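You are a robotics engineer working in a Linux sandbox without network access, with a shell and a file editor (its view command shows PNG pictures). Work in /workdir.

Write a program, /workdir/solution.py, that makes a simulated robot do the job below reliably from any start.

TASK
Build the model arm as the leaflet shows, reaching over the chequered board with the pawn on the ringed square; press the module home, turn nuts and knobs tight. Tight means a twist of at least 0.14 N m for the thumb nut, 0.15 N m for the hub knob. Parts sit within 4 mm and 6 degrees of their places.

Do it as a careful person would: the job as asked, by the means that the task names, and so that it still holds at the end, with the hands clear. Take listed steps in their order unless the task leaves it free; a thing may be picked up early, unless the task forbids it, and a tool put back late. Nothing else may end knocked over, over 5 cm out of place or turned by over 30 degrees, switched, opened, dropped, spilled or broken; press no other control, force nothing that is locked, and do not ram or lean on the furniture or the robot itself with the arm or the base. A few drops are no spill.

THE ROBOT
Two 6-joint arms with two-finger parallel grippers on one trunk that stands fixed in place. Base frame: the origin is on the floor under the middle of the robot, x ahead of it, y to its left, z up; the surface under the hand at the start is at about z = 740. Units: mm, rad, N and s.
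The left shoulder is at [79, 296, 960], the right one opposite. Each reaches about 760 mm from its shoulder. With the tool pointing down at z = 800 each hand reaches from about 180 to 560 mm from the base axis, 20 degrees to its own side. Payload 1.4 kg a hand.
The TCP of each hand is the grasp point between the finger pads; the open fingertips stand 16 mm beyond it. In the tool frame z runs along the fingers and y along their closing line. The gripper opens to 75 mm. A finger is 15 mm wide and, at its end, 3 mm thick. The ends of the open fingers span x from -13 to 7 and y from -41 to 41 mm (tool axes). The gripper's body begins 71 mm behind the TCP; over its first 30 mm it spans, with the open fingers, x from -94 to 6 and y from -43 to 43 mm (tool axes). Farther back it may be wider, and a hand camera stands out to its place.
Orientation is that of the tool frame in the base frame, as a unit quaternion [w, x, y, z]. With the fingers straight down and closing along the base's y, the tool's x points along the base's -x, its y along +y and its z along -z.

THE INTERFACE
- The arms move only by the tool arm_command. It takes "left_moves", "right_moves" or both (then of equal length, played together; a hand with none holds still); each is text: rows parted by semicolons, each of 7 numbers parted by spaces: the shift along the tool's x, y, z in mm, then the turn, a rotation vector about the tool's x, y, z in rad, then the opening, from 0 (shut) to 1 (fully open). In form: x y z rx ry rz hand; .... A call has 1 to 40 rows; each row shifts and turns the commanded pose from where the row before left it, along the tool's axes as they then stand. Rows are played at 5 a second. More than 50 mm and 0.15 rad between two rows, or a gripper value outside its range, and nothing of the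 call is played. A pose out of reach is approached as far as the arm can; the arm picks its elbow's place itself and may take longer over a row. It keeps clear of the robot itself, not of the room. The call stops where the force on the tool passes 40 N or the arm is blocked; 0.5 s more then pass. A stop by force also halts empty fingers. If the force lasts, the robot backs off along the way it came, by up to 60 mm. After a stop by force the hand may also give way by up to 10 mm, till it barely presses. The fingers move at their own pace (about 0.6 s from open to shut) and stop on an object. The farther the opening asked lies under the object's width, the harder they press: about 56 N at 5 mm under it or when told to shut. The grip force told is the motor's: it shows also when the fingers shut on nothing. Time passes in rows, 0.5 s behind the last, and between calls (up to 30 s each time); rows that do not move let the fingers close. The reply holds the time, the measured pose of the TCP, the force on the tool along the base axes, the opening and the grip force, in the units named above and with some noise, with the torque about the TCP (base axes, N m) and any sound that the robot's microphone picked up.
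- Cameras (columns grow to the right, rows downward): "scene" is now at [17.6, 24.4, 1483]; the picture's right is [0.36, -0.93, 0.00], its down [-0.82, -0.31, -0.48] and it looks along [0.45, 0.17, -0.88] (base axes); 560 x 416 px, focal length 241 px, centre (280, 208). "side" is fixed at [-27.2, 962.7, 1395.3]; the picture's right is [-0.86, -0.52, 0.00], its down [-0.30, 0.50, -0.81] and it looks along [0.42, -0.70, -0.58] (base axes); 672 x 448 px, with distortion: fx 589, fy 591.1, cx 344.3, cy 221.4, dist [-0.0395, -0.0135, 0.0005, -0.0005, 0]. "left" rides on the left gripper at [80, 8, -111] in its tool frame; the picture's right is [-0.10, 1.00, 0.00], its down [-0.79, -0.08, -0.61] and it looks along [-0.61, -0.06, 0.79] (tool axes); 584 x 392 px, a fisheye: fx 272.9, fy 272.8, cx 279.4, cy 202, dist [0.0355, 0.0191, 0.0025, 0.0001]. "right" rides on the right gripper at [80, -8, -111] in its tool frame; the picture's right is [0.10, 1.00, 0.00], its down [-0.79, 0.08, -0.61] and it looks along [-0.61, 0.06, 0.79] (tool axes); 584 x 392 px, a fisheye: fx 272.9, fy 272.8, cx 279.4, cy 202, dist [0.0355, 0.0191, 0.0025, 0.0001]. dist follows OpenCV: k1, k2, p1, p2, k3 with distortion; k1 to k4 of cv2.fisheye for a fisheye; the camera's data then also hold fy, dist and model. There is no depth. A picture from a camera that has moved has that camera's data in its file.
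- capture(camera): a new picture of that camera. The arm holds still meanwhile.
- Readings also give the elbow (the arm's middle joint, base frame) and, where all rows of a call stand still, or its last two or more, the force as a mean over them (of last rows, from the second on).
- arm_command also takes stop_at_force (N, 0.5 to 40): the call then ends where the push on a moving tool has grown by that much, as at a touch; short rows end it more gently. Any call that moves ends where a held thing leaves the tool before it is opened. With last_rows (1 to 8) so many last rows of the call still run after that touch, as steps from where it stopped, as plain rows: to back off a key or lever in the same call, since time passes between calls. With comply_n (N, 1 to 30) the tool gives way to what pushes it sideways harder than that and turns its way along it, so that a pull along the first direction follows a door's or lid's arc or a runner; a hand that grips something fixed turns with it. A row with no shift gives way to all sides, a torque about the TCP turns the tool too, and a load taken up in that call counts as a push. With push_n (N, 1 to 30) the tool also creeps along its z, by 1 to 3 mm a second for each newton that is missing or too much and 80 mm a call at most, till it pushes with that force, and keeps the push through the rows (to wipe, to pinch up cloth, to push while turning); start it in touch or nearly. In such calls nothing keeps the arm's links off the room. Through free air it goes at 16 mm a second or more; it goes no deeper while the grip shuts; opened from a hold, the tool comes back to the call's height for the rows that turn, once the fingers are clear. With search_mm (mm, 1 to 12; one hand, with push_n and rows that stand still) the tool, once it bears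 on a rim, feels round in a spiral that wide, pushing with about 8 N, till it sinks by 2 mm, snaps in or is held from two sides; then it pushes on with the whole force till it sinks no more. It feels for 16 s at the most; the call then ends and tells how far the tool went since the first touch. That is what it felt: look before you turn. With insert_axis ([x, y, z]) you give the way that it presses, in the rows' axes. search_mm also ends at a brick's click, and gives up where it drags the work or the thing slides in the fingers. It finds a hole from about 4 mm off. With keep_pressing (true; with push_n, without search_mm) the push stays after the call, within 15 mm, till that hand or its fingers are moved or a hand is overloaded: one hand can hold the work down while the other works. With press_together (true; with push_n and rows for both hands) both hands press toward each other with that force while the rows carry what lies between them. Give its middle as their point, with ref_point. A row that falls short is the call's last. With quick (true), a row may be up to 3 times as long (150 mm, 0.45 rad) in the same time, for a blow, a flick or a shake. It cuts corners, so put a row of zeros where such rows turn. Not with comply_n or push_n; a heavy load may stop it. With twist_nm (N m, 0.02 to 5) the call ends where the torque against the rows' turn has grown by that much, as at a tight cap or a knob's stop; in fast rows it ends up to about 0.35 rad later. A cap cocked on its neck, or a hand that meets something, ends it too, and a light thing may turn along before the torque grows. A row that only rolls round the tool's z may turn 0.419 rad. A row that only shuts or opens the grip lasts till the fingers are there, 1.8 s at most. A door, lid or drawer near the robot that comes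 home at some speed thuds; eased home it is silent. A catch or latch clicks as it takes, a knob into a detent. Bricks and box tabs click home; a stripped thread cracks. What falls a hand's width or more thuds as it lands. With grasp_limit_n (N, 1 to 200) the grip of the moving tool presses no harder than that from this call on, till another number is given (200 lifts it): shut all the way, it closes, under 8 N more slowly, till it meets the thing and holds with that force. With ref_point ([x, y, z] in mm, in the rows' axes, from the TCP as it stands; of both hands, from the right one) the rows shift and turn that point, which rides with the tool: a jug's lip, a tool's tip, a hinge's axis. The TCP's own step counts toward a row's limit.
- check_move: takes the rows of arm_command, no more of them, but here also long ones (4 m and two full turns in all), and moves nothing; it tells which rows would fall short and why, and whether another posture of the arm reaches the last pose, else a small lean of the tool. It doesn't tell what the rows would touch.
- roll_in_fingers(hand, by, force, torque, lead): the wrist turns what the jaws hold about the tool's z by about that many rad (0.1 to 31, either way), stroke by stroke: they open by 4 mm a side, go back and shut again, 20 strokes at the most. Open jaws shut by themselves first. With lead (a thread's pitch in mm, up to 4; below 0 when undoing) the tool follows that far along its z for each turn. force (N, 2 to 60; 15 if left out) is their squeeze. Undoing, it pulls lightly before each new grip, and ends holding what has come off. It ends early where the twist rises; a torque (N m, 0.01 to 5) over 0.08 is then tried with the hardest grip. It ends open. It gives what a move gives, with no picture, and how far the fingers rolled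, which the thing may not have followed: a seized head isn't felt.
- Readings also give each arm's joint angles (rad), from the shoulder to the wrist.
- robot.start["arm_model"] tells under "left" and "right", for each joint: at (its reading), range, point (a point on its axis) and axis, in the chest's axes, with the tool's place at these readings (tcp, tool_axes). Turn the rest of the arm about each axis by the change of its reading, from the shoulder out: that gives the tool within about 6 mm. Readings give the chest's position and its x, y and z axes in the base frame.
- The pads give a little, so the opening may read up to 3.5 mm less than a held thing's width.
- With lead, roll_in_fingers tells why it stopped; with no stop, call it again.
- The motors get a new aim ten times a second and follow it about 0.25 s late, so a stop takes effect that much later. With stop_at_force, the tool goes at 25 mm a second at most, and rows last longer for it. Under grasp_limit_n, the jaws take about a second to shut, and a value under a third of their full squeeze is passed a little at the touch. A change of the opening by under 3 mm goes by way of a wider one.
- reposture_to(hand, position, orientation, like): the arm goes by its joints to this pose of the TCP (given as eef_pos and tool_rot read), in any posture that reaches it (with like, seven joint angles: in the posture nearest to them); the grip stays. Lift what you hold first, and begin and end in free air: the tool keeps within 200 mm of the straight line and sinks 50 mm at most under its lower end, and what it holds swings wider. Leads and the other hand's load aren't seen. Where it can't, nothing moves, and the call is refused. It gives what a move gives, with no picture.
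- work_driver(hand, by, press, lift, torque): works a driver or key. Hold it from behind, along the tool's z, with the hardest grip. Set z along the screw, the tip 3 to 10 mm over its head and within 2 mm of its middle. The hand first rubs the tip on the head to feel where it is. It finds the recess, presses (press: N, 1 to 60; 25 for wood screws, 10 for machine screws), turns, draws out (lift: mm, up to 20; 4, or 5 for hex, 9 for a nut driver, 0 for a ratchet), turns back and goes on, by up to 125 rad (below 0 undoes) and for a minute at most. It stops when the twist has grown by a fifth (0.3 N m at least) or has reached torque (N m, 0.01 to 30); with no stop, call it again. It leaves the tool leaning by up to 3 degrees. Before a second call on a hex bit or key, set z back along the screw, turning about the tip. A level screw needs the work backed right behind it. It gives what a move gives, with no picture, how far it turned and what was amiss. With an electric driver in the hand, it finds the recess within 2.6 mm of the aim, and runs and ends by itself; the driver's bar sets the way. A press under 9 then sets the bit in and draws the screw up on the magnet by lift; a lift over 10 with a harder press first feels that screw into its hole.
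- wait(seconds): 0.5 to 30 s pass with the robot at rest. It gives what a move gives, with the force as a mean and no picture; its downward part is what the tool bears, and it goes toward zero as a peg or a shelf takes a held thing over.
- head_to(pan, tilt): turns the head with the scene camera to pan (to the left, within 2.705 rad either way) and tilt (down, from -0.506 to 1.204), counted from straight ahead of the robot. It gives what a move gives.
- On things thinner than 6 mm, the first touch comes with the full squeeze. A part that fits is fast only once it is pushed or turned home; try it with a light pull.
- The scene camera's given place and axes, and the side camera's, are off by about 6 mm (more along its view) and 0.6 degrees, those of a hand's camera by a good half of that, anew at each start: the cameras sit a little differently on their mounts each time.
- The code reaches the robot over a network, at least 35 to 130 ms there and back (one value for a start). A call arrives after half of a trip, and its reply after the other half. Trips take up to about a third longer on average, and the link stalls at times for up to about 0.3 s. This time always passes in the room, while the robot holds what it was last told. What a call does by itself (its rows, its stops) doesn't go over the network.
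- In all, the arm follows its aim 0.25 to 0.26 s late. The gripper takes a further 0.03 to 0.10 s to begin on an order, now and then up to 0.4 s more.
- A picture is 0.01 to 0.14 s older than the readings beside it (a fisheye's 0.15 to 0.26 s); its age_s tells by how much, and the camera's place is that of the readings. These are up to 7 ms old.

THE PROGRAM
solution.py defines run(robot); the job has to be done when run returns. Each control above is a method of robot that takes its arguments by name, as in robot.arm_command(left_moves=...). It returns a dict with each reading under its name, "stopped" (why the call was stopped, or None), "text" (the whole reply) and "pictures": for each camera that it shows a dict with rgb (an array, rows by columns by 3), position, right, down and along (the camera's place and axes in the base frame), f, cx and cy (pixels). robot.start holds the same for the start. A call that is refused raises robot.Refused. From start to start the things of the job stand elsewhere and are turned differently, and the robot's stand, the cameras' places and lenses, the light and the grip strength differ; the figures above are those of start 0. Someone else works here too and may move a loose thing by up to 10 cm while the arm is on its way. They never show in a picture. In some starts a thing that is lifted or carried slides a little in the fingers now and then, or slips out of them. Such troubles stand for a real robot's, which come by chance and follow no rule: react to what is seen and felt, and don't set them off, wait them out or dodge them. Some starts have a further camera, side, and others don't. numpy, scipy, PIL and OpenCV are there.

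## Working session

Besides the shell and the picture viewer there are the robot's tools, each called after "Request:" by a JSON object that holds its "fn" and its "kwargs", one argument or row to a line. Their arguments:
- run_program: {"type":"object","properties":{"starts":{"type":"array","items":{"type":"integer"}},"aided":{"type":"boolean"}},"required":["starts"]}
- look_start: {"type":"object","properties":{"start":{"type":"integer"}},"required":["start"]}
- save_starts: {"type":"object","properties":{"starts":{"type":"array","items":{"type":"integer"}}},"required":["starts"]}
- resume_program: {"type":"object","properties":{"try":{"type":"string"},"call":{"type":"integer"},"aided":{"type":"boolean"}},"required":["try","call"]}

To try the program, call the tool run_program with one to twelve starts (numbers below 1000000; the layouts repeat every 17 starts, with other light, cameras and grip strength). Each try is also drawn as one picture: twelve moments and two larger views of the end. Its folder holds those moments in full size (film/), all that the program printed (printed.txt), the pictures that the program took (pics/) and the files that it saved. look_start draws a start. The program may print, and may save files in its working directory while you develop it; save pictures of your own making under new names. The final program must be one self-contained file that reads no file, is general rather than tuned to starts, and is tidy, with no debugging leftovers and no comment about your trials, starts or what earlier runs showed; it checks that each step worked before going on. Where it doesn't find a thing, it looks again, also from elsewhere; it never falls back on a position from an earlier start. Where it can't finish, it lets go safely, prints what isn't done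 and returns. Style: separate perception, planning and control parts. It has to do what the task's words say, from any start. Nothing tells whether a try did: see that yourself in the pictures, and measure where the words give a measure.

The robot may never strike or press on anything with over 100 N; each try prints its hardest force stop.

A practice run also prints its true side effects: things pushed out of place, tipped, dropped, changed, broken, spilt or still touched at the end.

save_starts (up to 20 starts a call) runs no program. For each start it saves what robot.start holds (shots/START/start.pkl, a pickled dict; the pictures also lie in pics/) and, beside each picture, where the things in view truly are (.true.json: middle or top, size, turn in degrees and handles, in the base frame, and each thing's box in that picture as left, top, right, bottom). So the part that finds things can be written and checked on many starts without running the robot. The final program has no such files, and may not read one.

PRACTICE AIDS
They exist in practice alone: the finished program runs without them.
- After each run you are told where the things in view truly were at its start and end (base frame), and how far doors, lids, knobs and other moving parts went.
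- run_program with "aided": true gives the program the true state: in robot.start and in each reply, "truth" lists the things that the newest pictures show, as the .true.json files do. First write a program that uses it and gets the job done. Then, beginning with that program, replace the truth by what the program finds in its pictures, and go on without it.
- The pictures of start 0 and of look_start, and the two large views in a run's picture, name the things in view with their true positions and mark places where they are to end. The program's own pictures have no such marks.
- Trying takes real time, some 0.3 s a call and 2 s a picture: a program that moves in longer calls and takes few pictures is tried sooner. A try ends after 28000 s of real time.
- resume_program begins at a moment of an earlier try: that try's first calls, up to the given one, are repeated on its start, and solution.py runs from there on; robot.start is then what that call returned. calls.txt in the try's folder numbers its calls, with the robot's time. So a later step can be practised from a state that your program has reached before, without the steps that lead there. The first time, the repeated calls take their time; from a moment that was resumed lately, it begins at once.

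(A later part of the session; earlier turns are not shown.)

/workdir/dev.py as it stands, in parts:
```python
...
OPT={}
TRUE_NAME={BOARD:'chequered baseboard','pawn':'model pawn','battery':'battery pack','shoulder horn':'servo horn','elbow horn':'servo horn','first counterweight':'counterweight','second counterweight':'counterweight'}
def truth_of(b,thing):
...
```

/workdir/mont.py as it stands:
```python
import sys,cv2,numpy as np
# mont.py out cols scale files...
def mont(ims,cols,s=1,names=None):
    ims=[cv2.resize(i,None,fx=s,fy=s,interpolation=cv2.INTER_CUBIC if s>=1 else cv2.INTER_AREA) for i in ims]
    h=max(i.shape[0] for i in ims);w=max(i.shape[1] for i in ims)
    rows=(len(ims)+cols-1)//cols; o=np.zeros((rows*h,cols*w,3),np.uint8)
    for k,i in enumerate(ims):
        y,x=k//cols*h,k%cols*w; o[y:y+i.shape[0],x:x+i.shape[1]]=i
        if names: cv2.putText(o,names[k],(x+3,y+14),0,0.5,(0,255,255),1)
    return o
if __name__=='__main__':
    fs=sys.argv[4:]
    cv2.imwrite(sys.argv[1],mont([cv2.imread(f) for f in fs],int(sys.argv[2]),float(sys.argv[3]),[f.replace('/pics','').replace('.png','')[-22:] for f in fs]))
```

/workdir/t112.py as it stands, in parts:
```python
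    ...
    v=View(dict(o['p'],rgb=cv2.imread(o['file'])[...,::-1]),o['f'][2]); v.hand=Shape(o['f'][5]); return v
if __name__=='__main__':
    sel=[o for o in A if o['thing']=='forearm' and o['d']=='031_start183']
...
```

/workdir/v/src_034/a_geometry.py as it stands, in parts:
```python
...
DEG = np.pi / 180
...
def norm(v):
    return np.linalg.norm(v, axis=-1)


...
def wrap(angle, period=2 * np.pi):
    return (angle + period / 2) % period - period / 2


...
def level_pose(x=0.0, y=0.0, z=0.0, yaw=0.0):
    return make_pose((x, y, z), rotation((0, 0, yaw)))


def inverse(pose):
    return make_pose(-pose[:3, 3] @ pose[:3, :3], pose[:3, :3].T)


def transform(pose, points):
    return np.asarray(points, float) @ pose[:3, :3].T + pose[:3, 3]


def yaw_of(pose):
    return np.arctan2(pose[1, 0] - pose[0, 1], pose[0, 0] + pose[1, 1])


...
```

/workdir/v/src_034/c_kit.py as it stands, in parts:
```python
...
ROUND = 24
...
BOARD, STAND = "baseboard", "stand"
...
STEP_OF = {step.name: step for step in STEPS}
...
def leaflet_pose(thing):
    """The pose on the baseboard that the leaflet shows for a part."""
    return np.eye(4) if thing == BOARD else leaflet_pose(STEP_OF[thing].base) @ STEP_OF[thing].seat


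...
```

Request:
{"fn": "run_program", "kwargs": {
  "starts": [212,213,214,215,216,217,218,219,220,221,222,223],
  "aided": false
}}

```text
start 212: the program ran to its end; ended at 1883 s after 1028 calls; force stops 0; side effects: none; picture: runs/034_start212/film.png
truly, at the start (base frame, mm): chequered baseboard middle [511.0, -12.0, 777.0], turned -91.0 degrees; model pawn middle [308.0, -176.0, 752.0], turned -82.0 degrees; driver board middle [364.0, 327.0, 748.0], turned 137.0 degrees; battery pack middle [314.0, -53.0, 749.0], turned 32.0 degrees; shoulder servo middle [312.0, 241.0, 776.0], turned 73.0 degrees; clamp bar middle [301.0, 103.0, 743.0], turned -133.0 degrees; servo horn middle [512.0, 309.0, 748.0], turned -148.0 degrees; upper arm middle [523.0, 471.0, 763.0], turned 67.0 degrees; counterweight middle [483.0, -312.0, 747.0], turned 61.0 degrees; counterweight middle [371.0, -212.0, 747.0], turned -166.0 degrees; elbow servo middle [499.0, -220.0, 776.0], turned -105.0 degrees; servo horn middle [392.0, -277.0, 748.0], turned -89.0 degrees; forearm middle [376.0, -448.0, 749.0], turned 165.0 degrees; finger servo middle [428.0, -232.0, 758.0], turned 87.0 degrees; model gripper middle [627.0, -250.0, 799.0], turned -98.0 degrees; push rod middle [655.0, 68.0, 743.0], turned 86.0 degrees
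truly, at the end (base frame, mm): chequered baseboard middle [512.0, -11.0, 777.0], turned -91.0 degrees; model pawn middle [474.0, -50.0, 772.0], turned -162.0 degrees; driver board middle [461.0, 100.0, 773.0], turned -91.0 degrees; battery pack middle [468.0, 32.0, 769.0], turned 89.0 degrees; shoulder servo middle [560.0, 89.0, 796.0], turned -91.0 degrees; clamp bar middle [561.0, 78.0, 799.0], turned -92.0 degrees; servo horn middle [560.0, 79.0, 811.0], turned 87.0 degrees; upper arm middle [560.0, 44.0, 836.0], turned -91.0 degrees; counterweight middle [561.0, 137.0, 848.0], turned -69.0 degrees; counterweight middle [561.0, 136.0, 833.0], turned 60.0 degrees; elbow servo middle [559.0, -41.0, 856.0], turned -91.0 degrees; servo horn middle [559.0, -51.0, 872.0], turned -92.0 degrees; forearm middle [540.0, -51.0, 882.0], turned -180.0 degrees; finger servo middle [604.0, -51.0, 900.0], turned 0.0 degrees; model gripper middle [474.0, -52.0, 867.0], turned -1.0 degrees; push rod middle [540.0, -51.0, 912.0], turned 0.0 degrees
Setback with the first thumb nut: the fingers have caught on something.
Setback with the second counterweight: the part is not where it was.
Setback with the elbow knob: the fingers have landed on something.
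The model arm is built.

start 213: the program ran to its end; ended at 1744 s after 911 calls; force stops 0; side effects: none; picture: runs/034_start213/film.png
truly, at the start (base frame, mm): chequered baseboard middle [493.0, 36.0, 777.0], turned -88.0 degrees; model pawn middle [359.0, 155.0, 752.0], turned -117.0 degrees; driver board middle [311.0, 282.0, 748.0], turned 113.0 degrees; battery pack middle [306.0, 125.0, 749.0], turned 10.0 degrees; shoulder servo middle [391.0, 240.0, 776.0], turned 65.0 degrees; clamp bar middle [539.0, 297.0, 743.0], turned 137.0 degrees; servo horn middle [647.0, 172.0, 748.0], turned 93.0 degrees; upper arm middle [528.0, 449.0, 763.0], turned -2.0 degrees; counterweight middle [335.0, -117.0, 747.0], turned 159.0 degrees; counterweight middle [386.0, -335.0, 747.0], turned -90.0 degrees; elbow servo middle [462.0, -255.0, 776.0], turned 77.0 degrees; servo horn middle [324.0, 49.0, 748.0], turned 90.0 degrees; forearm middle [428.0, -473.0, 749.0], turned -92.0 degrees; finger servo middle [677.0, -228.0, 758.0], turned -101.0 degrees; model gripper middle [555.0, -208.0, 799.0], turned -78.0 degrees; push rod middle [628.0, 5.0, 743.0], turned -98.0 degrees
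truly, at the end (base frame, mm): chequered baseboard middle [492.0, 38.0, 777.0], turned -88.0 degrees; model pawn middle [458.0, -6.0, 772.0], turned -73.0 degrees; driver board middle [435.0, 145.0, 773.0], turned -88.0 degrees; battery pack middle [446.0, 77.0, 769.0], turned 92.0 degrees; shoulder servo middle [535.0, 140.0, 796.0], turned -88.0 degrees; clamp bar middle [536.0, 129.0, 799.0], turned 91.0 degrees; servo horn middle [535.0, 130.0, 811.0], turned -178.0 degrees; upper arm middle [536.0, 95.0, 836.0], turned -88.0 degrees; counterweight middle [533.0, 188.0, 833.0], turned -124.0 degrees; counterweight middle [533.0, 188.0, 848.0], turned 1.0 degrees; elbow servo middle [538.0, 10.0, 857.0], turned -88.0 degrees; servo horn middle [538.0, 0.0, 872.0], turned 1.0 degrees; forearm middle [519.0, -1.0, 882.0], turned -176.0 degrees; finger servo middle [582.0, 3.0, 902.0], turned 4.0 degrees; model gripper middle [453.0, -5.0, 865.0], turned 4.0 degrees; push rod middle [516.0, 0.0, 912.0], turned -176.0 degrees
Setback with the elbow knob: the fingers have landed on something.
The model arm is built.

start 214: the program ran to its end; ended at 1585 s after 890 calls; force stops 0; side effects: none; picture: runs/034_start214/film.png
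truly, at the start (base frame, mm): chequered baseboard middle [437.0, -20.0, 777.0], turned -90.0 degrees; model pawn middle [435.0, -309.0, 752.0], turned 4.0 degrees; driver board middle [374.0, 253.0, 748.0], turned -90.0 degrees; battery pack middle [276.0, -122.0, 749.0], turned 97.0 degrees; shoulder servo middle [603.0, 271.0, 776.0], turned -174.0 degrees; clamp bar middle [486.0, 249.0, 743.0], turned 64.0 degrees; servo horn middle [600.0, 78.0, 748.0], turned -57.0 degrees; upper arm middle [362.0, 414.0, 763.0], turned 126.0 degrees; counterweight middle [389.0, -232.0, 747.0], turned 10.0 degrees; counterweight middle [290.0, 17.0, 747.0], turned 38.0 degrees; elbow servo middle [365.0, -370.0, 776.0], turned 35.0 degrees; servo horn middle [624.0, -16.0, 748.0], turned 24.0 degrees; forearm middle [316.0, -489.0, 749.0], turned 172.0 degrees; finger servo middle [255.0, -319.0, 758.0], turned 52.0 degrees; model gripper middle [505.0, -246.0, 799.0], turned -106.0 degrees; push rod middle [564.0, -59.0, 743.0], turned -89.0 degrees
truly, at the end (base frame, mm): chequered baseboard middle [437.0, -19.0, 777.0], turned -90.0 degrees; model pawn middle [400.0, -59.0, 772.0], turned -162.0 degrees; driver board middle [385.0, 90.0, 773.0], turned -90.0 degrees; battery pack middle [393.0, 23.0, 769.0], turned -90.0 degrees; shoulder servo middle [485.0, 81.0, 796.0], turned -91.0 degrees; clamp bar middle [485.0, 70.0, 799.0], turned 89.0 degrees; servo horn middle [485.0, 71.0, 811.0], turned 89.0 degrees; upper arm middle [484.0, 37.0, 836.0], turned -91.0 degrees; counterweight middle [485.0, 129.0, 848.0], turned 57.0 degrees; counterweight middle [486.0, 129.0, 833.0], turned 94.0 degrees; elbow servo middle [483.0, -49.0, 857.0], turned -91.0 degrees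; servo horn middle [483.0, -59.0, 872.0], turned -92.0 degrees; forearm middle [464.0, -59.0, 882.0], turned -180.0 degrees; finger servo middle [527.0, -59.0, 900.0], turned -1.0 degrees; model gripper middle [398.0, -60.0, 867.0], turned -180.0 degrees; push rod middle [462.0, -60.0, 912.0], turned -180.0 degrees
Setback with the elbow servo: stopped in row 9 (right hand): the held thing left the tool; the commanded pose is now the measured one.
The model arm is built.

start 215: the program ran to its end; ended at 1540 s after 856 calls; force stops 0; side effects: none; picture: runs/034_start215/film.png
truly, at the start (base frame, mm): chequered baseboard middle [487.0, 130.0, 777.0], turned -90.0 degrees; model pawn middle [359.0, 112.0, 752.0], turned -36.0 degrees; driver board middle [298.0, 418.0, 748.0], turned -3.0 degrees; battery pack middle [327.0, 206.0, 749.0], turned 32.0 degrees; shoulder servo middle [300.0, 509.0, 776.0], turned -157.0 degrees; clamp bar middle [602.0, 351.0, 743.0], turned -122.0 degrees; servo horn middle [536.0, 547.0, 748.0], turned -103.0 degrees; upper arm middle [493.0, 450.0, 763.0], turned 11.0 degrees; counterweight middle [336.0, -94.0, 747.0], turned -34.0 degrees; counterweight middle [312.0, -164.0, 747.0], turned 106.0 degrees; elbow servo middle [306.0, -262.0, 776.0], turned -41.0 degrees; servo horn middle [423.0, -112.0, 748.0], turned -42.0 degrees; forearm middle [397.0, -278.0, 749.0], turned -92.0 degrees; finger servo middle [459.0, -196.0, 758.0], turned 166.0 degrees; model gripper middle [535.0, -130.0, 799.0], turned -92.0 degrees; push rod middle [643.0, 51.0, 743.0], turned 102.0 degrees
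truly, at the end (base frame, mm): chequered baseboard middle [487.0, 131.0, 777.0], turned -90.0 degrees; model pawn middle [451.0, 89.0, 772.0], turned -123.0 degrees; driver board middle [435.0, 241.0, 773.0], turned -90.0 degrees; battery pack middle [443.0, 173.0, 769.0], turned 90.0 degrees; shoulder servo middle [535.0, 231.0, 796.0], turned -91.0 degrees; clamp bar middle [535.0, 221.0, 799.0], turned -91.0 degrees; servo horn middle [535.0, 221.0, 811.0], turned -91.0 degrees; upper arm middle [535.0, 187.0, 836.0], turned -91.0 degrees; counterweight middle [536.0, 279.0, 833.0], turned -136.0 degrees; counterweight middle [536.0, 279.0, 848.0], turned 164.0 degrees; elbow servo middle [533.0, 101.0, 856.0], turned -91.0 degrees; servo horn middle [533.0, 91.0, 872.0], turned 0.0 degrees; forearm middle [515.0, 91.0, 882.0], turned -179.0 degrees; finger servo middle [578.0, 92.0, 900.0], turned -178.0 degrees; model gripper middle [449.0, 89.0, 868.0], turned -178.0 degrees; push rod middle [514.0, 90.0, 912.0], turned -179.0 degrees
Setback with the forearm: stopped in row 15 (right hand): the held thing left the tool; the commanded pose is now the measured one.
The model arm is built.

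start 216: the program ran to its end; ended at 2043 s after 1044 calls; force stops 0; side effects: none; picture: runs/034_start216/film.png
truly, at the start (base frame, mm): chequered baseboard middle [487.0, 80.0, 777.0], turned -90.0 degrees; model pawn middle [301.0, 171.0, 752.0], turned 48.0 degrees; driver board middle [341.0, 432.0, 748.0], turned -112.0 degrees; battery pack middle [337.0, 253.0, 749.0], turned -91.0 degrees; shoulder servo middle [607.0, 371.0, 776.0], turned -16.0 degrees; clamp bar middle [462.0, 333.0, 743.0], turned -136.0 degrees; servo horn middle [577.0, 277.0, 748.0], turned -63.0 degrees; upper arm middle [503.0, 472.0, 763.0], turned 4.0 degrees; counterweight middle [341.0, -34.0, 747.0], turned 75.0 degrees; counterweight middle [524.0, -323.0, 747.0], turned 62.0 degrees; elbow servo middle [475.0, -165.0, 776.0], turned 41.0 degrees; servo horn middle [451.0, -275.0, 748.0], turned -46.0 degrees; forearm middle [328.0, -296.0, 749.0], turned -55.0 degrees; finger servo middle [304.0, 120.0, 758.0], turned -35.0 degrees; model gripper middle [564.0, -177.0, 799.0], turned -68.0 degrees; push rod middle [663.0, 170.0, 743.0], turned 106.0 degrees
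truly, at the end (base frame, mm): chequered baseboard middle [487.0, 81.0, 777.0], turned -90.0 degrees; model pawn middle [450.0, 41.0, 772.0], turned 125.0 degrees; driver board middle [435.0, 190.0, 773.0], turned -90.0 degrees; battery pack middle [443.0, 122.0, 769.0], turned -90.0 degrees; shoulder servo middle [534.0, 181.0, 796.0], turned -91.0 degrees; clamp bar middle [535.0, 171.0, 799.0], turned -91.0 degrees; servo horn middle [534.0, 171.0, 811.0], turned -92.0 degrees; upper arm middle [535.0, 137.0, 836.0], turned -89.0 degrees; counterweight middle [534.0, 228.0, 833.0], turned -179.0 degrees; counterweight middle [534.0, 229.0, 848.0], turned 169.0 degrees; elbow servo middle [535.0, 51.0, 857.0], turned -89.0 degrees; servo horn middle [535.0, 41.0, 872.0], turned -92.0 degrees; forearm middle [516.0, 41.0, 882.0], turned -180.0 degrees; finger servo middle [579.0, 41.0, 901.0], turned 0.0 degrees; model gripper middle [450.0, 41.0, 865.0], turned 0.0 degrees; push rod middle [514.0, 41.0, 912.0], turned -180.0 degrees
The model arm is built.

start 217: the program ran to its end; ended at 1440 s after 807 calls; force stops 0; side effects: none; picture: runs/034_start217/film.png
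truly, at the start (base frame, mm): chequered baseboard middle [437.0, 80.0, 777.0], turned -90.0 degrees; model pawn middle [343.0, -163.0, 752.0], turned -77.0 degrees; driver board middle [319.0, 496.0, 748.0], turned 17.0 degrees; battery pack middle [535.0, 299.0, 749.0], turned -36.0 degrees; shoulder servo middle [407.0, 548.0, 776.0], turned -36.0 degrees; clamp bar middle [289.0, 315.0, 743.0], turned -48.0 degrees; servo horn middle [312.0, 424.0, 748.0], turned 161.0 degrees; upper arm middle [601.0, 470.0, 763.0], turned -13.0 degrees; counterweight middle [396.0, -145.0, 747.0], turned 128.0 degrees; counterweight middle [272.0, 104.0, 747.0], turned 81.0 degrees; elbow servo middle [294.0, 35.0, 776.0], turned -18.0 degrees; servo horn middle [311.0, -275.0, 748.0], turned -43.0 degrees; forearm middle [436.0, -278.0, 749.0], turned 1.0 degrees; finger servo middle [455.0, -326.0, 758.0], turned 80.0 degrees; model gripper middle [484.0, -203.0, 799.0], turned -103.0 degrees; push rod middle [598.0, 162.0, 743.0], turned 65.0 degrees
truly, at the end (base frame, mm): chequered baseboard middle [438.0, 81.0, 777.0], turned -90.0 degrees; model pawn middle [399.0, 42.0, 772.0], turned -122.0 degrees; driver board middle [385.0, 191.0, 773.0], turned -90.0 degrees; battery pack middle [393.0, 123.0, 769.0], turned -90.0 degrees; shoulder servo middle [485.0, 181.0, 796.0], turned -90.0 degrees; clamp bar middle [485.0, 171.0, 799.0], turned -91.0 degrees; servo horn middle [485.0, 171.0, 811.0], turned 89.0 degrees; upper arm middle [486.0, 137.0, 836.0], turned -89.0 degrees; counterweight middle [485.0, 229.0, 848.0], turned 128.0 degrees; counterweight middle [485.0, 229.0, 833.0], turned -4.0 degrees; elbow servo middle [486.0, 51.0, 857.0], turned -89.0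 degrees; servo horn middle [485.0, 41.0, 872.0], turned 179.0 degrees; forearm middle [466.0, 41.0, 882.0], turned -179.0 degrees; finger servo middle [529.0, 42.0, 902.0], turned 1.0 degrees; model gripper middle [400.0, 40.0, 865.0], turned -179.0 degrees; push rod middle [463.0, 40.0, 911.0], turned -179.0 degrees
The model arm is built.

start 218: the program ran to its end; ended at 2031 s after 1059 calls; force stops 0; side effects: none; picture: runs/034_start218/film.png
truly, at the start (base frame, mm): chequered baseboard middle [537.0, 180.0, 777.0], turned -90.0 degrees; model pawn middle [474.0, -87.0, 752.0], turned -179.0 degrees; driver board middle [357.0, 360.0, 748.0], turned -84.0 degrees; battery pack middle [389.0, 253.0, 749.0], turned 15.0 degrees; shoulder servo middle [623.0, 591.0, 776.0], turned -98.0 degrees; clamp bar middle [723.0, 458.0, 743.0], turned -178.0 degrees; servo horn middle [506.0, 401.0, 748.0], turned -13.0 degrees; upper arm middle [483.0, 575.0, 763.0], turned 1.0 degrees; counterweight middle [410.0, -48.0, 747.0], turned -65.0 degrees; counterweight middle [392.0, 129.0, 747.0], turned 22.0 degrees; elbow servo middle [398.0, 19.0, 776.0], turned -150.0 degrees; servo horn middle [358.0, -239.0, 748.0], turned 18.0 degrees; forearm middle [432.0, -213.0, 749.0], turned 83.0 degrees; finger servo middle [324.0, 58.0, 758.0], turned 63.0 degrees; model gripper middle [642.0, -71.0, 799.0], turned -57.0 degrees; push rod middle [667.0, 111.0, 743.0], turned -94.0 degrees
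truly, at the end (base frame, mm): chequered baseboard middle [537.0, 181.0, 777.0], turned -90.0 degrees; model pawn middle [501.0, 142.0, 772.0], turned 74.0 degrees; driver board middle [484.0, 291.0, 773.0], turned -90.0 degrees; battery pack middle [492.0, 223.0, 769.0], turned -90.0 degrees; shoulder servo middle [584.0, 281.0, 796.0], turned -90.0 degrees; clamp bar middle [585.0, 271.0, 799.0], turned 89.0 degrees; servo horn middle [584.0, 271.0, 811.0], turned -91.0 degrees; upper arm middle [585.0, 237.0, 836.0], turned -88.0 degrees; counterweight middle [582.0, 329.0, 848.0], turned 14.0 degrees; counterweight middle [582.0, 328.0, 833.0], turned 142.0 degrees; elbow servo middle [587.0, 151.0, 857.0], turned -88.0 degrees; servo horn middle [587.0, 141.0, 872.0], turned 88.0 degrees; forearm middle [568.0, 141.0, 882.0], turned -179.0 degrees; finger servo middle [631.0, 142.0, 902.0], turned -179.0 degrees; model gripper middle [502.0, 140.0, 865.0], turned 1.0 degrees; push rod middle [567.0, 141.0, 912.0], turned 1.0 degrees
Setback with the shoulder servo: the fingers have missed the part.
Setback with the shoulder servo: the part is not where it was.
The model arm is built.

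start 219: the program ran to its end; ended at 1595 s after 899 calls; force stops 0; side effects: none; picture: runs/034_start219/film.png
truly, at the start (base frame, mm): chequered baseboard middle [481.0, 17.0, 777.0], turned -85.0 degrees; model pawn middle [342.0, -42.0, 752.0], turned 25.0 degrees; driver board middle [344.0, 300.0, 748.0], turned -74.0 degrees; battery pack middle [335.0, -170.0, 749.0], turned 166.0 degrees; shoulder servo middle [536.0, 313.0, 776.0], turned -163.0 degrees; clamp bar middle [672.0, 363.0, 743.0], turned 113.0 degrees; servo horn middle [554.0, 471.0, 748.0], turned -83.0 degrees; upper arm middle [396.0, 392.0, 763.0], turned 178.0 degrees; counterweight middle [470.0, -179.0, 747.0], turned 178.0 degrees; counterweight middle [588.0, -300.0, 747.0], turned -144.0 degrees; elbow servo middle [388.0, -229.0, 776.0], turned 83.0 degrees; servo horn middle [319.0, -261.0, 748.0], turned 31.0 degrees; forearm middle [487.0, -307.0, 749.0], turned 113.0 degrees; finger servo middle [572.0, -444.0, 758.0], turned 4.0 degrees; model gripper middle [591.0, -217.0, 799.0], turned -116.0 degrees; push rod middle [640.0, 29.0, 743.0], turned -112.0 degrees
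truly, at the end (base frame, mm): chequered baseboard middle [482.0, 18.0, 777.0], turned -85.0 degrees; model pawn middle [446.0, -24.0, 772.0], turned 88.0 degrees; driver board middle [420.0, 123.0, 773.0], turned -85.0 degrees; battery pack middle [433.0, 56.0, 769.0], turned 95.0 degrees; shoulder servo middle [520.0, 121.0, 796.0], turned -86.0 degrees; clamp bar middle [522.0, 111.0, 799.0], turned 93.0 degrees; servo horn middle [521.0, 111.0, 811.0], turned -86.0 degrees; upper arm middle [524.0, 77.0, 836.0], turned -86.0 degrees; counterweight middle [518.0, 169.0, 833.0], turned -88.0 degrees; counterweight middle [517.0, 169.0, 848.0], turned -155.0 degrees; elbow servo middle [529.0, -8.0, 857.0], turned -86.0 degrees; servo horn middle [530.0, -18.0, 872.0], turned 4.0 degrees; forearm middle [511.0, -20.0, 882.0], turned -174.0 degrees; finger servo middle [574.0, -14.0, 901.0], turned 6.0 degrees; model gripper middle [445.0, -26.0, 866.0], turned -174.0 degrees; push rod middle [508.0, -19.0, 912.0], turned -174.0 degrees
The model arm is built.

start 220: the program ran to its end; ended at 1506 s after 848 calls; force stops 0; side effects: none; picture: runs/034_start220/film.png
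truly, at the start (base frame, mm): chequered baseboard middle [449.0, 141.0, 777.0], turned -94.0 degrees; model pawn middle [471.0, -50.0, 752.0], turned -20.0 degrees; driver board middle [368.0, 591.0, 748.0], turned -69.0 degrees; battery pack middle [390.0, -119.0, 749.0], turned -174.0 degrees; shoulder servo middle [234.0, 286.0, 776.0], turned 80.0 degrees; clamp bar middle [552.0, 367.0, 743.0], turned 110.0 degrees; servo horn middle [292.0, 323.0, 748.0], turned 73.0 degrees; upper arm middle [512.0, 436.0, 763.0], turned -3.0 degrees; counterweight middle [272.0, 14.0, 747.0], turned 142.0 degrees; counterweight middle [247.0, 105.0, 747.0], turned -114.0 degrees; elbow servo middle [297.0, -120.0, 776.0], turned -10.0 degrees; servo horn middle [445.0, -207.0, 748.0], turned 64.0 degrees; forearm middle [496.0, -339.0, 749.0], turned 92.0 degrees; finger servo middle [505.0, -196.0, 758.0], turned 130.0 degrees; model gripper middle [503.0, -119.0, 799.0], turned -98.0 degrees; push rod middle [584.0, 44.0, 743.0], turned 85.0 degrees
truly, at the end (base frame, mm): chequered baseboard middle [449.0, 142.0, 777.0], turned -94.0 degrees; model pawn middle [411.0, 106.0, 772.0], turned 7.0 degrees; driver board middle [404.0, 255.0, 773.0], turned -95.0 degrees; battery pack middle [407.0, 187.0, 769.0], turned -94.0 degrees; shoulder servo middle [503.0, 238.0, 796.0], turned -95.0 degrees; clamp bar middle [503.0, 229.0, 799.0], turned 85.0 degrees; servo horn middle [503.0, 229.0, 811.0], turned -5.0 degrees; upper arm middle [499.0, 195.0, 836.0], turned -95.0 degrees; counterweight middle [508.0, 286.0, 848.0], turned 48.0 degrees; counterweight middle [507.0, 287.0, 833.0], turned 94.0 degrees; elbow servo middle [492.0, 109.0, 856.0], turned -95.0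 degrees; servo horn middle [492.0, 99.0, 872.0], turned 86.0 degrees; forearm middle [473.0, 100.0, 882.0], turned 177.0 degrees; finger servo middle [537.0, 96.0, 900.0], turned 178.0 degrees; model gripper middle [407.0, 102.0, 867.0], turned -3.0 degrees; push rod middle [471.0, 99.0, 912.0], turned -3.0 degrees
Setback with the battery: the part is not where it was.
Setback with the upper arm: stopped in row 9 (left hand): the held thing left the tool; the commanded pose is now the measured one.
The model arm is built.

start 221: the program ran to its end; ended at 1450 s after 840 calls; force stops 0; side effects: none; picture: runs/034_start221/film.png
truly, at the start (base frame, mm): chequered baseboard middle [446.0, 176.0, 777.0], turned -88.0 degrees; model pawn middle [247.0, -23.0, 752.0], turned -9.0 degrees; driver board middle [285.0, 490.0, 748.0], turned 112.0 degrees; battery pack middle [390.0, -46.0, 749.0], turned -125.0 degrees; shoulder servo middle [595.0, 500.0, 776.0], turned -128.0 degrees; clamp bar middle [378.0, 456.0, 743.0], turned 53.0 degrees; servo horn middle [622.0, 263.0, 748.0], turned 150.0 degrees; upper arm middle [483.0, 598.0, 763.0], turned -13.0 degrees; counterweight middle [250.0, 63.0, 747.0], turned 172.0 degrees; counterweight middle [296.0, 129.0, 747.0], turned -37.0 degrees; elbow servo middle [292.0, -88.0, 776.0], turned 173.0 degrees; servo horn middle [300.0, -146.0, 748.0], turned 38.0 degrees; forearm middle [417.0, -232.0, 749.0], turned 167.0 degrees; finger servo middle [314.0, -6.0, 758.0], turned -140.0 degrees; model gripper middle [484.0, -74.0, 799.0], turned -84.0 degrees; push rod middle [595.0, -26.0, 743.0], turned -93.0 degrees
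truly, at the end (base frame, mm): chequered baseboard middle [446.0, 177.0, 777.0], turned -88.0 degrees; model pawn middle [410.0, 135.0, 772.0], turned -93.0 degrees; driver board middle [390.0, 285.0, 773.0], turned -88.0 degrees; battery pack middle [400.0, 218.0, 769.0], turned -88.0 degrees; shoulder servo middle [490.0, 279.0, 796.0], turned -89.0 degrees; clamp bar middle [490.0, 269.0, 799.0], turned -89.0 degrees; servo horn middle [490.0, 269.0, 811.0], turned -89.0 degrees; upper arm middle [491.0, 235.0, 836.0], turned -89.0 degrees; counterweight middle [489.0, 327.0, 848.0], turned 24.0 degrees; counterweight middle [489.0, 327.0, 833.0], turned -127.0 degrees; elbow servo middle [492.0, 149.0, 857.0], turned -89.0 degrees; servo horn middle [492.0, 139.0, 872.0], turned -88.0 degrees; forearm middle [473.0, 139.0, 882.0], turned -179.0 degrees; finger servo middle [536.0, 140.0, 902.0], turned -179.0 degrees; model gripper middle [408.0, 137.0, 865.0], turned 1.0 degrees; push rod middle [472.0, 138.0, 912.0], turned -179.0 degrees
Setback with the model gripper: the fingers have landed on something.
The model arm is built.

start 222: the program ran to its end; ended at 1451 s after 873 calls; force stops 0; side effects: none; picture: runs/034_start222/film.png
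truly, at the start (base frame, mm): chequered baseboard middle [462.0, 173.0, 777.0], turned -1.0 degrees; model pawn middle [448.0, -69.0, 752.0], turned -38.0 degrees; driver board middle [259.0, 347.0, 748.0], turned -138.0 degrees; battery pack middle [247.0, 120.0, 749.0], turned -30.0 degrees; shoulder servo middle [556.0, 351.0, 776.0], turned 100.0 degrees; clamp bar middle [409.0, 396.0, 743.0], turned 28.0 degrees; servo horn middle [342.0, 365.0, 748.0], turned 80.0 degrees; upper arm middle [313.0, 566.0, 763.0], turned 158.0 degrees; counterweight middle [588.0, -334.0, 747.0], turned 36.0 degrees; counterweight middle [297.0, -9.0, 747.0], turned 131.0 degrees; elbow servo middle [298.0, -75.0, 776.0], turned 106.0 degrees; servo horn middle [297.0, -213.0, 748.0], turned 49.0 degrees; forearm middle [324.0, -293.0, 749.0], turned -172.0 degrees; finger servo middle [301.0, 38.0, 758.0], turned -167.0 degrees; model gripper middle [436.0, -171.0, 799.0], turned -91.0 degrees; push rod middle [601.0, -59.0, 743.0], turned -111.0 degrees
truly, at the end (base frame, mm): chequered baseboard middle [462.0, 174.0, 777.0], turned -1.0 degrees; model pawn middle [500.0, 136.0, 772.0], turned 112.0 degrees; driver board middle [351.0, 123.0, 773.0], turned -2.0 degrees; battery pack middle [420.0, 129.0, 769.0], turned -1.0 degrees; shoulder servo middle [363.0, 223.0, 796.0], turned -1.0 degrees; clamp bar middle [373.0, 223.0, 799.0], turned -2.0 degrees; servo horn middle [373.0, 223.0, 811.0], turned 178.0 degrees; upper arm middle [407.0, 222.0, 836.0], turned -2.0 degrees; counterweight middle [315.0, 224.0, 833.0], turned -67.0 degrees; counterweight middle [315.0, 224.0, 848.0], turned 127.0 degrees; elbow servo middle [493.0, 219.0, 857.0], turned -2.0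 degrees; servo horn middle [503.0, 218.0, 872.0], turned -92.0 degrees; forearm middle [502.0, 199.0, 882.0], turned -93.0 degrees; finger servo middle [505.0, 262.0, 901.0], turned -92.0 degrees; model gripper middle [499.0, 133.0, 866.0], turned -93.0 degrees; push rod middle [502.0, 197.0, 912.0], turned -93.0 degrees
Setback with the pawn: the fingers have missed the part.
Setback with the first counterweight: the part is not where it was.
The model arm is built.

start 223: the program ran to its end; ended at 2013 s after 1069 calls; force stops 0; side effects: none; picture: runs/034_start223/film.png
truly, at the start (base frame, mm): chequered baseboard middle [490.0, 33.0, 777.0], turned -92.0 degrees; model pawn middle [349.0, 22.0, 752.0], turned -127.0 degrees; driver board middle [341.0, 274.0, 748.0], turned 156.0 degrees; battery pack middle [356.0, -198.0, 749.0], turned 141.0 degrees; shoulder servo middle [660.0, 153.0, 776.0], turned 145.0 degrees; clamp bar middle [534.0, 468.0, 743.0], turned -82.0 degrees; servo horn middle [664.0, 253.0, 748.0], turned 35.0 degrees; upper arm middle [679.0, 389.0, 763.0], turned 169.0 degrees; counterweight middle [536.0, -444.0, 747.0], turned -149.0 degrees; counterweight middle [338.0, -271.0, 747.0], turned -129.0 degrees; elbow servo middle [315.0, -109.0, 776.0], turned -114.0 degrees; servo horn middle [709.0, -168.0, 748.0], turned 48.0 degrees; forearm middle [391.0, -443.0, 749.0], turned 149.0 degrees; finger servo middle [416.0, -251.0, 758.0], turned 109.0 degrees; model gripper middle [560.0, -235.0, 799.0], turned -80.0 degrees; push rod middle [643.0, -4.0, 743.0], turned 78.0 degrees
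truly, at the end (base frame, mm): chequered baseboard middle [491.0, 33.0, 777.0], turned -92.0 degrees; model pawn middle [452.0, -4.0, 772.0], turned -68.0 degrees; driver board middle [443.0, 145.0, 773.0], turned -92.0 degrees; battery pack middle [448.0, 77.0, 769.0], turned 88.0 degrees; shoulder servo middle [542.0, 131.0, 796.0], turned -93.0 degrees; clamp bar middle [543.0, 121.0, 799.0], turned -94.0 degrees; servo horn middle [542.0, 121.0, 811.0], turned -4.0 degrees; upper arm middle [541.0, 87.0, 836.0], turned -91.0 degrees; counterweight middle [544.0, 180.0, 848.0], turned 62.0 degrees; counterweight middle [544.0, 179.0, 833.0], turned -117.0 degrees; elbow servo middle [538.0, 2.0, 857.0], turned -91.0 degrees; servo horn middle [538.0, -8.0, 872.0], turned 87.0 degrees; forearm middle [519.0, -8.0, 882.0], turned 179.0 degrees; finger servo middle [582.0, -9.0, 901.0], turned 179.0 degrees; model gripper middle [453.0, -6.0, 865.0], turned -1.0 degrees; push rod middle [517.0, -7.0, 912.0], turned -1.0 degrees
The model arm is built.
```

```bash
cd /workdir; ls runs/034_start212 runs/034_start212/film; cat > t108.py <<'EOF'
from dev import *
N=['pawn','driver board','battery','shoulder servo','clamp bar','shoulder horn','upper arm','cw','cw','elbow servo','elbow horn','forearm','finger servo','model gripper','push rod']
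D={
212:"512 -11 777 -91;474 -50 772 -162;461 100 773 -91;468 32 769 89;560 89 796 -91;561 78 799 -92;560 79 811 87;560 44 836 -91;561 137 848 -69;561 136 833 60;559 -41 856 -91;559 -51 872 -92;540 -51 882 -180;604 -51 900 0;474 -52 867 -1;540 -51 912 0",
213:"492 38 777 -88;458 -6 772 -73;435 145 773 -88;446 77 769 92;535 140 796 -88;536 129 799 91;535 130 811 -178;536 95 836 -88;533 188 833 0;533 188 848 1;538 10 857 -88;538 0 872 1;519 -1 882 -176;582 3 902 4;453 -5 865 4;516 0 912 -176",
214:"437 -19 777 -90;400 -59 772 0;385 90 773 -90;393 23 769 -90;485 81 796 -91;485 70 799 89;485 71 811 89;484 37 836 -91;485 129 848 57;486 129 833 94;483 -49 857 -91;483 -59 872 -92;464 -59 882 -180;527 -59 900 -1;398 -60 867 -180;462 -60 912 -180",
215:"487 131 777 -90;451 89 772 0;435 241 773 -90;443 173 769 90;535 231 796 -91;535 221 799 -91;535 221 811 -91;535 187 836 -91;536 279 833 0;536 279 848 0;533 101 856 -91;533 91 872 0;515 91 882 -179;578 92 900 -178;449 89 868 -178;514 90 912 -179",
216:"487 81 777 -90;450 41 772 0;435 190 773 -90;443 122 769 -90;534 181 796 -91;535 171 799 -91;534 171 811 -92;535 137 836 -89;534 228 833 0;534 229 848 0;535 51 857 -89;535 41 872 -92;516 41 882 -180;579 41 901 0;450 41 865 0;514 41 912 -180",
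217:"438 81 777 -90;399 42 772 0;385 191 773 -90;393 123 769 -90;485 181 796 -90;485 171 799 -91;485 171 811 89;486 137 836 -89;485 229 848 0;485 229 833 0;486 51 857 -89;485 41 872 179;466 41 882 -179;529 42 902 1;400 40 865 -179;463 40 911 -179",
218:"537 181 777 -90;501 142 772 0;484 291 773 -90;492 223 769 -90;584 281 796 -90;585 271 799 89;584 271 811 -91;585 237 836 -88;582 329 848 0;582 328 833 0;587 151 857 -88;587 141 872 88;568 141 882 -179;631 142 902 -179;502 140 865 1;567 141 912 1",
219:"482 18 777 -85;446 -24 772 0;420 123 773 -85;433 56 769 95;520 121 796 -86;522 111 799 93;521 111 811 -86;524 77 836 -86;518 169 833 0;517 169 848 0;529 -8 857 -86;530 -18 872 4;511 -20 882 -174;574 -14 901 6;445 -26 866 -174;508 -19 912 -174",
220:"449 142 777 -94;411 106 772 7;404 255 773 -95;407 187 769 -94;503 238 796 -95;503 229 799 85;503 229 811 -5;499 195 836 -95;508 286 848 0;507 287 833 0;492 109 856 -95;492 99 872 86;473 100 882 177;537 96 900 178;407 102 867 -3;471 99 912 -3",
221:"446 177 777 -88;410 135 772 0;390 285 773 -88;400 218 769 -88;490 279 796 -89;490 269 799 -89;490 269 811 -89;491 235 836 -89;489 327 848 0;489 327 833 0;492 149 857 -89;492 139 872 -88;473 139 882 -179;536 140 902 -179;408 137 865 1;472 138 912 -179",
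222:"462 174 777 -1;500 136 772 0;351 123 773 -2;420 129 769 -1;363 223 796 -1;373 223 799 -2;373 223 811 178;407 222 836 -2;315 224 833 0;315 224 848 0;493 219 857 -2;503 218 872 -92;502 199 882 -93;505 262 901 -92;499 133 866 -93;502 197 912 -93",
223:"491 33 777 -92;452 -4 772 0;443 145 773 -92;448 77 769 88;542 131 796 -93;543 121 799 -94;542 121 811 -4;541 87 836 -91;544 180 848 0;544 179 833 0;538 2 857 -91;538 -8 872 87;519 -8 882 179;582 -9 901 179;453 -6 865 -1;517 -7 912 -1"}
def report(D):
  for s,t in D.items():
    R=np.array([r.split() for r in t.split(';')],float); B=level_pose(*R[0,:2],740,R[0,3]*DEG); o=[]
    for n,r in zip(N,R[1:]):
        if n=='cw': n='first counterweight' if r[2]<840 else 'second counterweight'
        k=STEP_OF[n].kind; P=B@leaflet_pose(n); e=transform(inverse(B),r[:3])-transform(leaflet_pose(n),k.shape.middle)
        o.append((n,e,wrap(r[3]-yaw_of(P)/DEG,360/k.turns)*(k.turns!=ROUND)))
    w=max(o,key=lambda x:norm(x[1])); a=max(o,key=lambda x:abs(x[2]))
    print(s,'pawn',o[0][1].round(1),'worst',w[0],w[1].round(1),round(norm(w[1]),1),'| turn',a[0],round(a[2]),'| gripper over pawn',norm(R[14,:2]-R[1,:2]).round(1))
if __name__=='__main__': report(D)
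EOF
python t108.py
```

```text
runs/034_start212:
calls.txt
film
film.png
pics
printed.txt
solution.py

runs/034_start212/film:
00_0s.png
01_68s.png
02_124s.png
03_194s.png
04_303s.png
05_474s.png
06_655s.png
07_857s.png
08_1057s.png
09_1302s.png
10_1608s.png
11_1883s.png
212 pawn [-0.3  0.7 -0.5] worst push rod [-0.5  1.7  1.3] 2.2 | turn shoulder horn -2 | gripper over pawn 2.0
213 pawn [ 2.8  2.5 -0.5] worst finger servo [-1.9 -3.3  3.1] 4.9 | turn forearm 2 | gripper over pawn 5.1
214 pawn [-0.   1.  -0.5] worst push rod [ 1.  -2.   1.3] 2.6 | turn elbow horn -2 | gripper over pawn 2.2
215 pawn [ 2.   2.  -0.5] worst pawn [ 2.   2.  -0.5] 2.9 | turn finger servo 2 | gripper over pawn 2.0
216 pawn [ 0.   1.  -0.5] worst model gripper [-0.   1.  -1.8] 2.1 | turn shoulder horn -2 | gripper over pawn 0.0
217 pawn [-1.  -1.  -0.5] worst finger servo [-1.  -1.   3.1] 3.4 | turn clamp bar -1 | gripper over pawn 2.2
218 pawn [-1.   2.  -0.5] worst finger servo [-1.   2.   3.1] 3.8 | turn upper arm 2 | gripper over pawn 2.2
219 pawn [-1.3 -1.5 -0.5] worst push rod [-0.9 -4.3  1.3] 4.6 | turn clamp bar -2 | gripper over pawn 2.2
220 pawn [-1.4  2.6 -0.5] worst model gripper [ 2.8 -1.1  0.2] 3.0 | turn finger servo 2 | gripper over pawn 5.7
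221 pawn [ 0.7  0.6 -0.5] worst finger servo [ 0.1 -3.3  3.1] 4.5 | turn shoulder servo -1 | gripper over pawn 2.8
222 pawn [-1.3  0.7 -0.5] worst finger servo [ 1.5 -3.3  2.1] 4.1 | turn forearm -2 | gripper over pawn 3.2
223 pawn [-1.7  0.3 -0.5] worst finger servo [-1.2  0.4  2.1] 2.4 | turn clamp bar -2 | gripper over pawn 2.2
```

View /workdir/runs/034_start212/film.png

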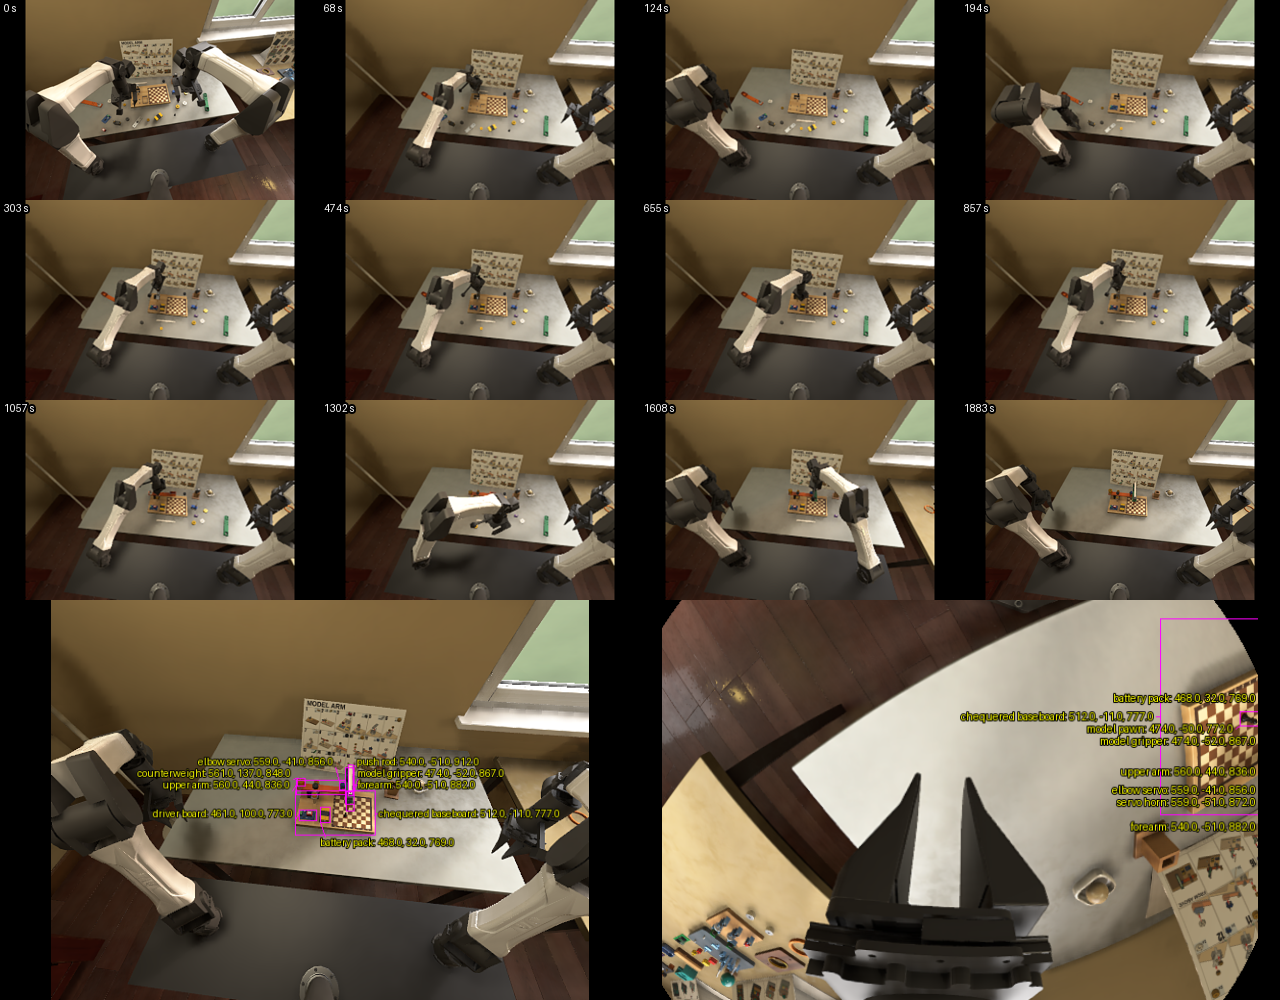

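```bash
cd /workdir; cat > t109.py <<'EOF'
from t108 import *
def rel(D):
  for s,t in D.items():
    R=np.array([r.split() for r in t.split(';')],float); P={BOARD:level_pose(*R[0,:2],740,R[0,3]*DEG)}; o=[]
    for n,r in zip(N,R[1:]):
        if n=='cw': n='first counterweight' if r[2]<840 else 'second counterweight'
        st=STEP_OF[n]; k=st.kind; P[n]=level_pose(*r[:3],r[3]*DEG)@level_pose(*-k.shape.middle); S=P[st.base]@st.seat
        o.append((n,transform(inverse(S),r[:3])-k.shape.middle,wrap(r[3]-yaw_of(S)/DEG,360/k.turns)*(k.turns!=ROUND)))
    o.sort(key=lambda x:-norm(x[1])); a=max(o,key=lambda x:abs(x[2]))
    print(s,[(n,e.round(1).tolist(),round(float(norm(e)),1)) for n,e,_ in o[:2]],a[0],round(a[2]))
if __name__=='__main__': rel(D)
EOF
python t109.py; sed -n 300,312p runs/034_start212/calls.txt | cut -c1-260; ls runs/034_start212/pics | tail -8; for s in runs/034*; do echo $s $(ls $s/pics/*.png | wc -l) $(grep -c "torque grew" $s/calls.txt) $(grep -ci "snap\|click" $s/calls.txt); done; cat mont.py
```

```text
212 [('push rod', [-0.9, 0.0, 1.2], 1.5), ('second counterweight', [-0.8, -0.6, 0.8], 1.3)] shoulder horn -2
213 [('pawn', [2.8, 2.5, -0.5], 3.8), ('finger servo', [1.0, 0.4, 3.0], 3.2)] forearm 2
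214 [('push rod', [1.1, 1.0, 1.2], 1.9), ('driver board', [1.0, 1.0, 0.6], 1.5)] finger servo -1
215 [('pawn', [2.0, 2.0, -0.5], 2.9), ('push rod', [0.1, 1.0, 1.2], 1.6)] forearm 2
216 [('finger servo', [1.1, 0.0, 2.0], 2.3), ('elbow servo', [0.2, -1.5, 1.4], 2.1)] elbow horn -3
217 [('finger servo', [1.1, 0.1, 3.0], 3.2), ('push rod', [2.1, 0.9, 0.2], 2.3)] elbow horn -2
218 [('finger servo', [1.1, 0.1, 3.0], 3.2), ('pawn', [-1.0, 2.0, -0.5], 2.3)] elbow horn -4
219 [('push rod', [2.0, -1.3, 1.2], 2.7), ('finger servo', [0.8, 0.6, 2.0], 2.2)] clamp bar -2
220 [('pawn', [-1.4, 2.6, -0.5], 3.0), ('push rod', [1.0, 1.1, 1.2], 2.0)] forearm 2
221 [('finger servo', [1.1, 0.1, 3.0], 3.2), ('model gripper', [-0.9, 0.9, -1.9], 2.3)] shoulder servo -1
222 [('finger servo', [1.0, -0.3, 2.0], 2.3), ('push rod', [1.1, 0.1, 1.2], 1.7)] finger servo 1
223 [('finger servo', [1.1, -0.1, 2.0], 2.3), ('elbow servo', [-0.8, -1.5, 1.4], 2.2)] clamp bar -2
300 501.4 s arm_command
301 504.4 s arm_command
302 505.3 s arm_command
303 509.7 s arm_command
304 511.0 s arm_command
305 513.8 s arm_command
306 513.9 s capture
307 515.1 s arm_command
308 519.1 s arm_command
309 520.4 s arm_command
310 523.2 s arm_command
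311 524.2 s arm_command
312 528.2 s arm_command
933_right.json
933_right.png
955_right.json
955_right.png
976_right.json
976_right.png
998_right.json
998_right.png
runs/034_start212 116 0 0
runs/034_start213 105 0 0
runs/034_start214 110 0 0
runs/034_start215 106 0 0
runs/034_start216 117 0 0
runs/034_start217 98 0 0
runs/034_start218 129 0 0
runs/034_start219 103 0 0
runs/034_start220 107 0 0
runs/034_start221 102 0 0
runs/034_start222 106 0 0
runs/034_start223 114 0 0
import sys,cv2,numpy as np
# mont.py out cols scale files...
def mont(ims,cols,s=1,names=None):
    ims=[cv2.resize(i,None,fx=s,fy=s,interpolation=cv2.INTER_CUBIC if s>=1 else cv2.INTER_AREA) for i in ims]
    h=max(i.shape[0] for i in ims);w=max(i.shape[1] for i in ims)
    rows=(len(ims)+cols-1)//cols; o=np.zeros((rows*h,cols*w,3),np.uint8)
    for k,i in enumerate(ims):
        y,x=k//cols*h,k%cols*w; o[y:y+i.shape[0],x:x+i.shape[1]]=i
        if names: cv2.putText(o,names[k],(x+3,y+14),0,0.5,(0,255,255),1)
    return o
if __name__=='__main__':
    fs=sys.argv[4:]
    cv2.imwrite(sys.argv[1],mont([cv2.imread(f) for f in fs],int(sys.argv[2]),float(sys.argv[3]),[f.replace('/pics','').replace('.png','')[-22:] for f in fs]))
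```

```bash
cd /workdir; sed -n 1,70p src/d_vision.py; cat runs/034_start212/pics/998_right.json; python -c "
import cv2;print(cv2.imread('runs/034_start212/film/11_1883s.png').shape)"
```

```text
# =============================================================================
# Perception: fitting shapes to pictures
# =============================================================================

EDGE_SIGMA = 0.6
EDGE_DIRECTIONS = 12
LENS_CIRCLE = 312


class View:
    """A picture, the pose of its camera and the things known to be in the way."""

    def __init__(self, picture, pose=None):
        self.image = picture["rgb"].astype(np.float32)
        self.focal = np.array([picture["f"], picture.get("fy", picture["f"])])
        self.centre = np.array([picture["cx"], picture["cy"]])
        self.fisheye = picture.get("model") == "fisheye"
        self.distortion = np.asarray(picture.get("dist", np.zeros(4)), float)
        axes = orthonormal(np.transpose([picture[key] for key in ("right", "down", "along")]))
        self.pose = make_pose(picture["position"], axes) if pose is None else pose
        self.hand = Shape()

    @property
    def eye(self):
        return self.pose[:3, 3]

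    def project(self, points):
        local = (points - self.eye) @ self.pose[:3, :3]
        if self.fisheye:
            across = norm(local[..., :2]) + 1e-9
            angle = np.arctan2(across, local[..., 2])
            scale = angle * np.polyval(np.r_[self.distortion[::-1], 1], angle ** 2) / across
        else:
            scale = 1 / np.maximum(local[..., 2], 1e-3)
        return self.centre + self.focal * local[..., :2] * scale[..., None]

    def pixel_rates(self, points):
        """Pixels per mm of each point's motion along the three axes, as N x 3 x 2."""
        return (self.project(points[:, None] + 0.01 * np.eye(3))
                - self.project(points)[:, None]) / 0.01

    def contains(self, pixels, border=4):
        size = np.array(self.image.shape[1::-1])
        inside = ((pixels > border) & (pixels < size - 1 - border)).all(-1)
        return inside & (norm(pixels - self.centre) < LENS_CIRCLE - border) if self.fisheye else inside

    def colours(self, pixels, interpolation=cv2.INTER_LINEAR):
        return cv2.remap(self.image, pixels.astype(np.float32), None, interpolation,
                         borderMode=cv2.BORDER_REPLICATE)

    def free_pixels(self, shape):
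        """A mask of the picture that is 0 where the hand or a placed shape shows."""
        mask = np.ones(self.image.shape[:2], np.uint8)
        for corners in self.hand.solids + shape.solids:
            points = np.linspace(corners[:, None], corners[None], 5).reshape(-1, 3)
            points = points[(points - self.eye) @ self.pose[:3, 2] > 0]
            if len(points):
                cv2.fillConvexPoly(mask, cv2.convexHull(self.project(points).astype(np.int32)), 0)
        return cv2.erode(mask, np.ones((5, 5)))

    @cached_property
    def grain(self):
        """The typical size of the colour slope where there is no edge."""
        smooth = cv2.GaussianBlur(self.image, (0, 0), 0.8)
        return 0.25 + 1.5 * np.percentile(norm(smooth[20:300, 62:-58] - smooth[20:300, 60:-60]) / 2, 35)

    @cached_property
    def detail(self):
        """How clearly (0 to 255) each pixel lies at something sharper than a shadow."""
        fine = norm(cv2.GaussianBlur(self.image, (0, 0), 1) - cv2.GaussianBlur(self.image, (0, 0), 2))
{"position": [521.6, -178.9, 957.1], "right": [-0.9642, 0.2579, -0.0619], "down": [0.0347, 0.3539, 0.9347], "along": [0.2629, 0.899, -0.3501], "f": 272.9, "cx": 279.4, "cy": 202.0, "fy": 272.8, "dist": [0.0355, 0.0191, 0.0025, 0.0001], "model": "fisheye", "age_s": 0.196}(400, 640, 3)
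```

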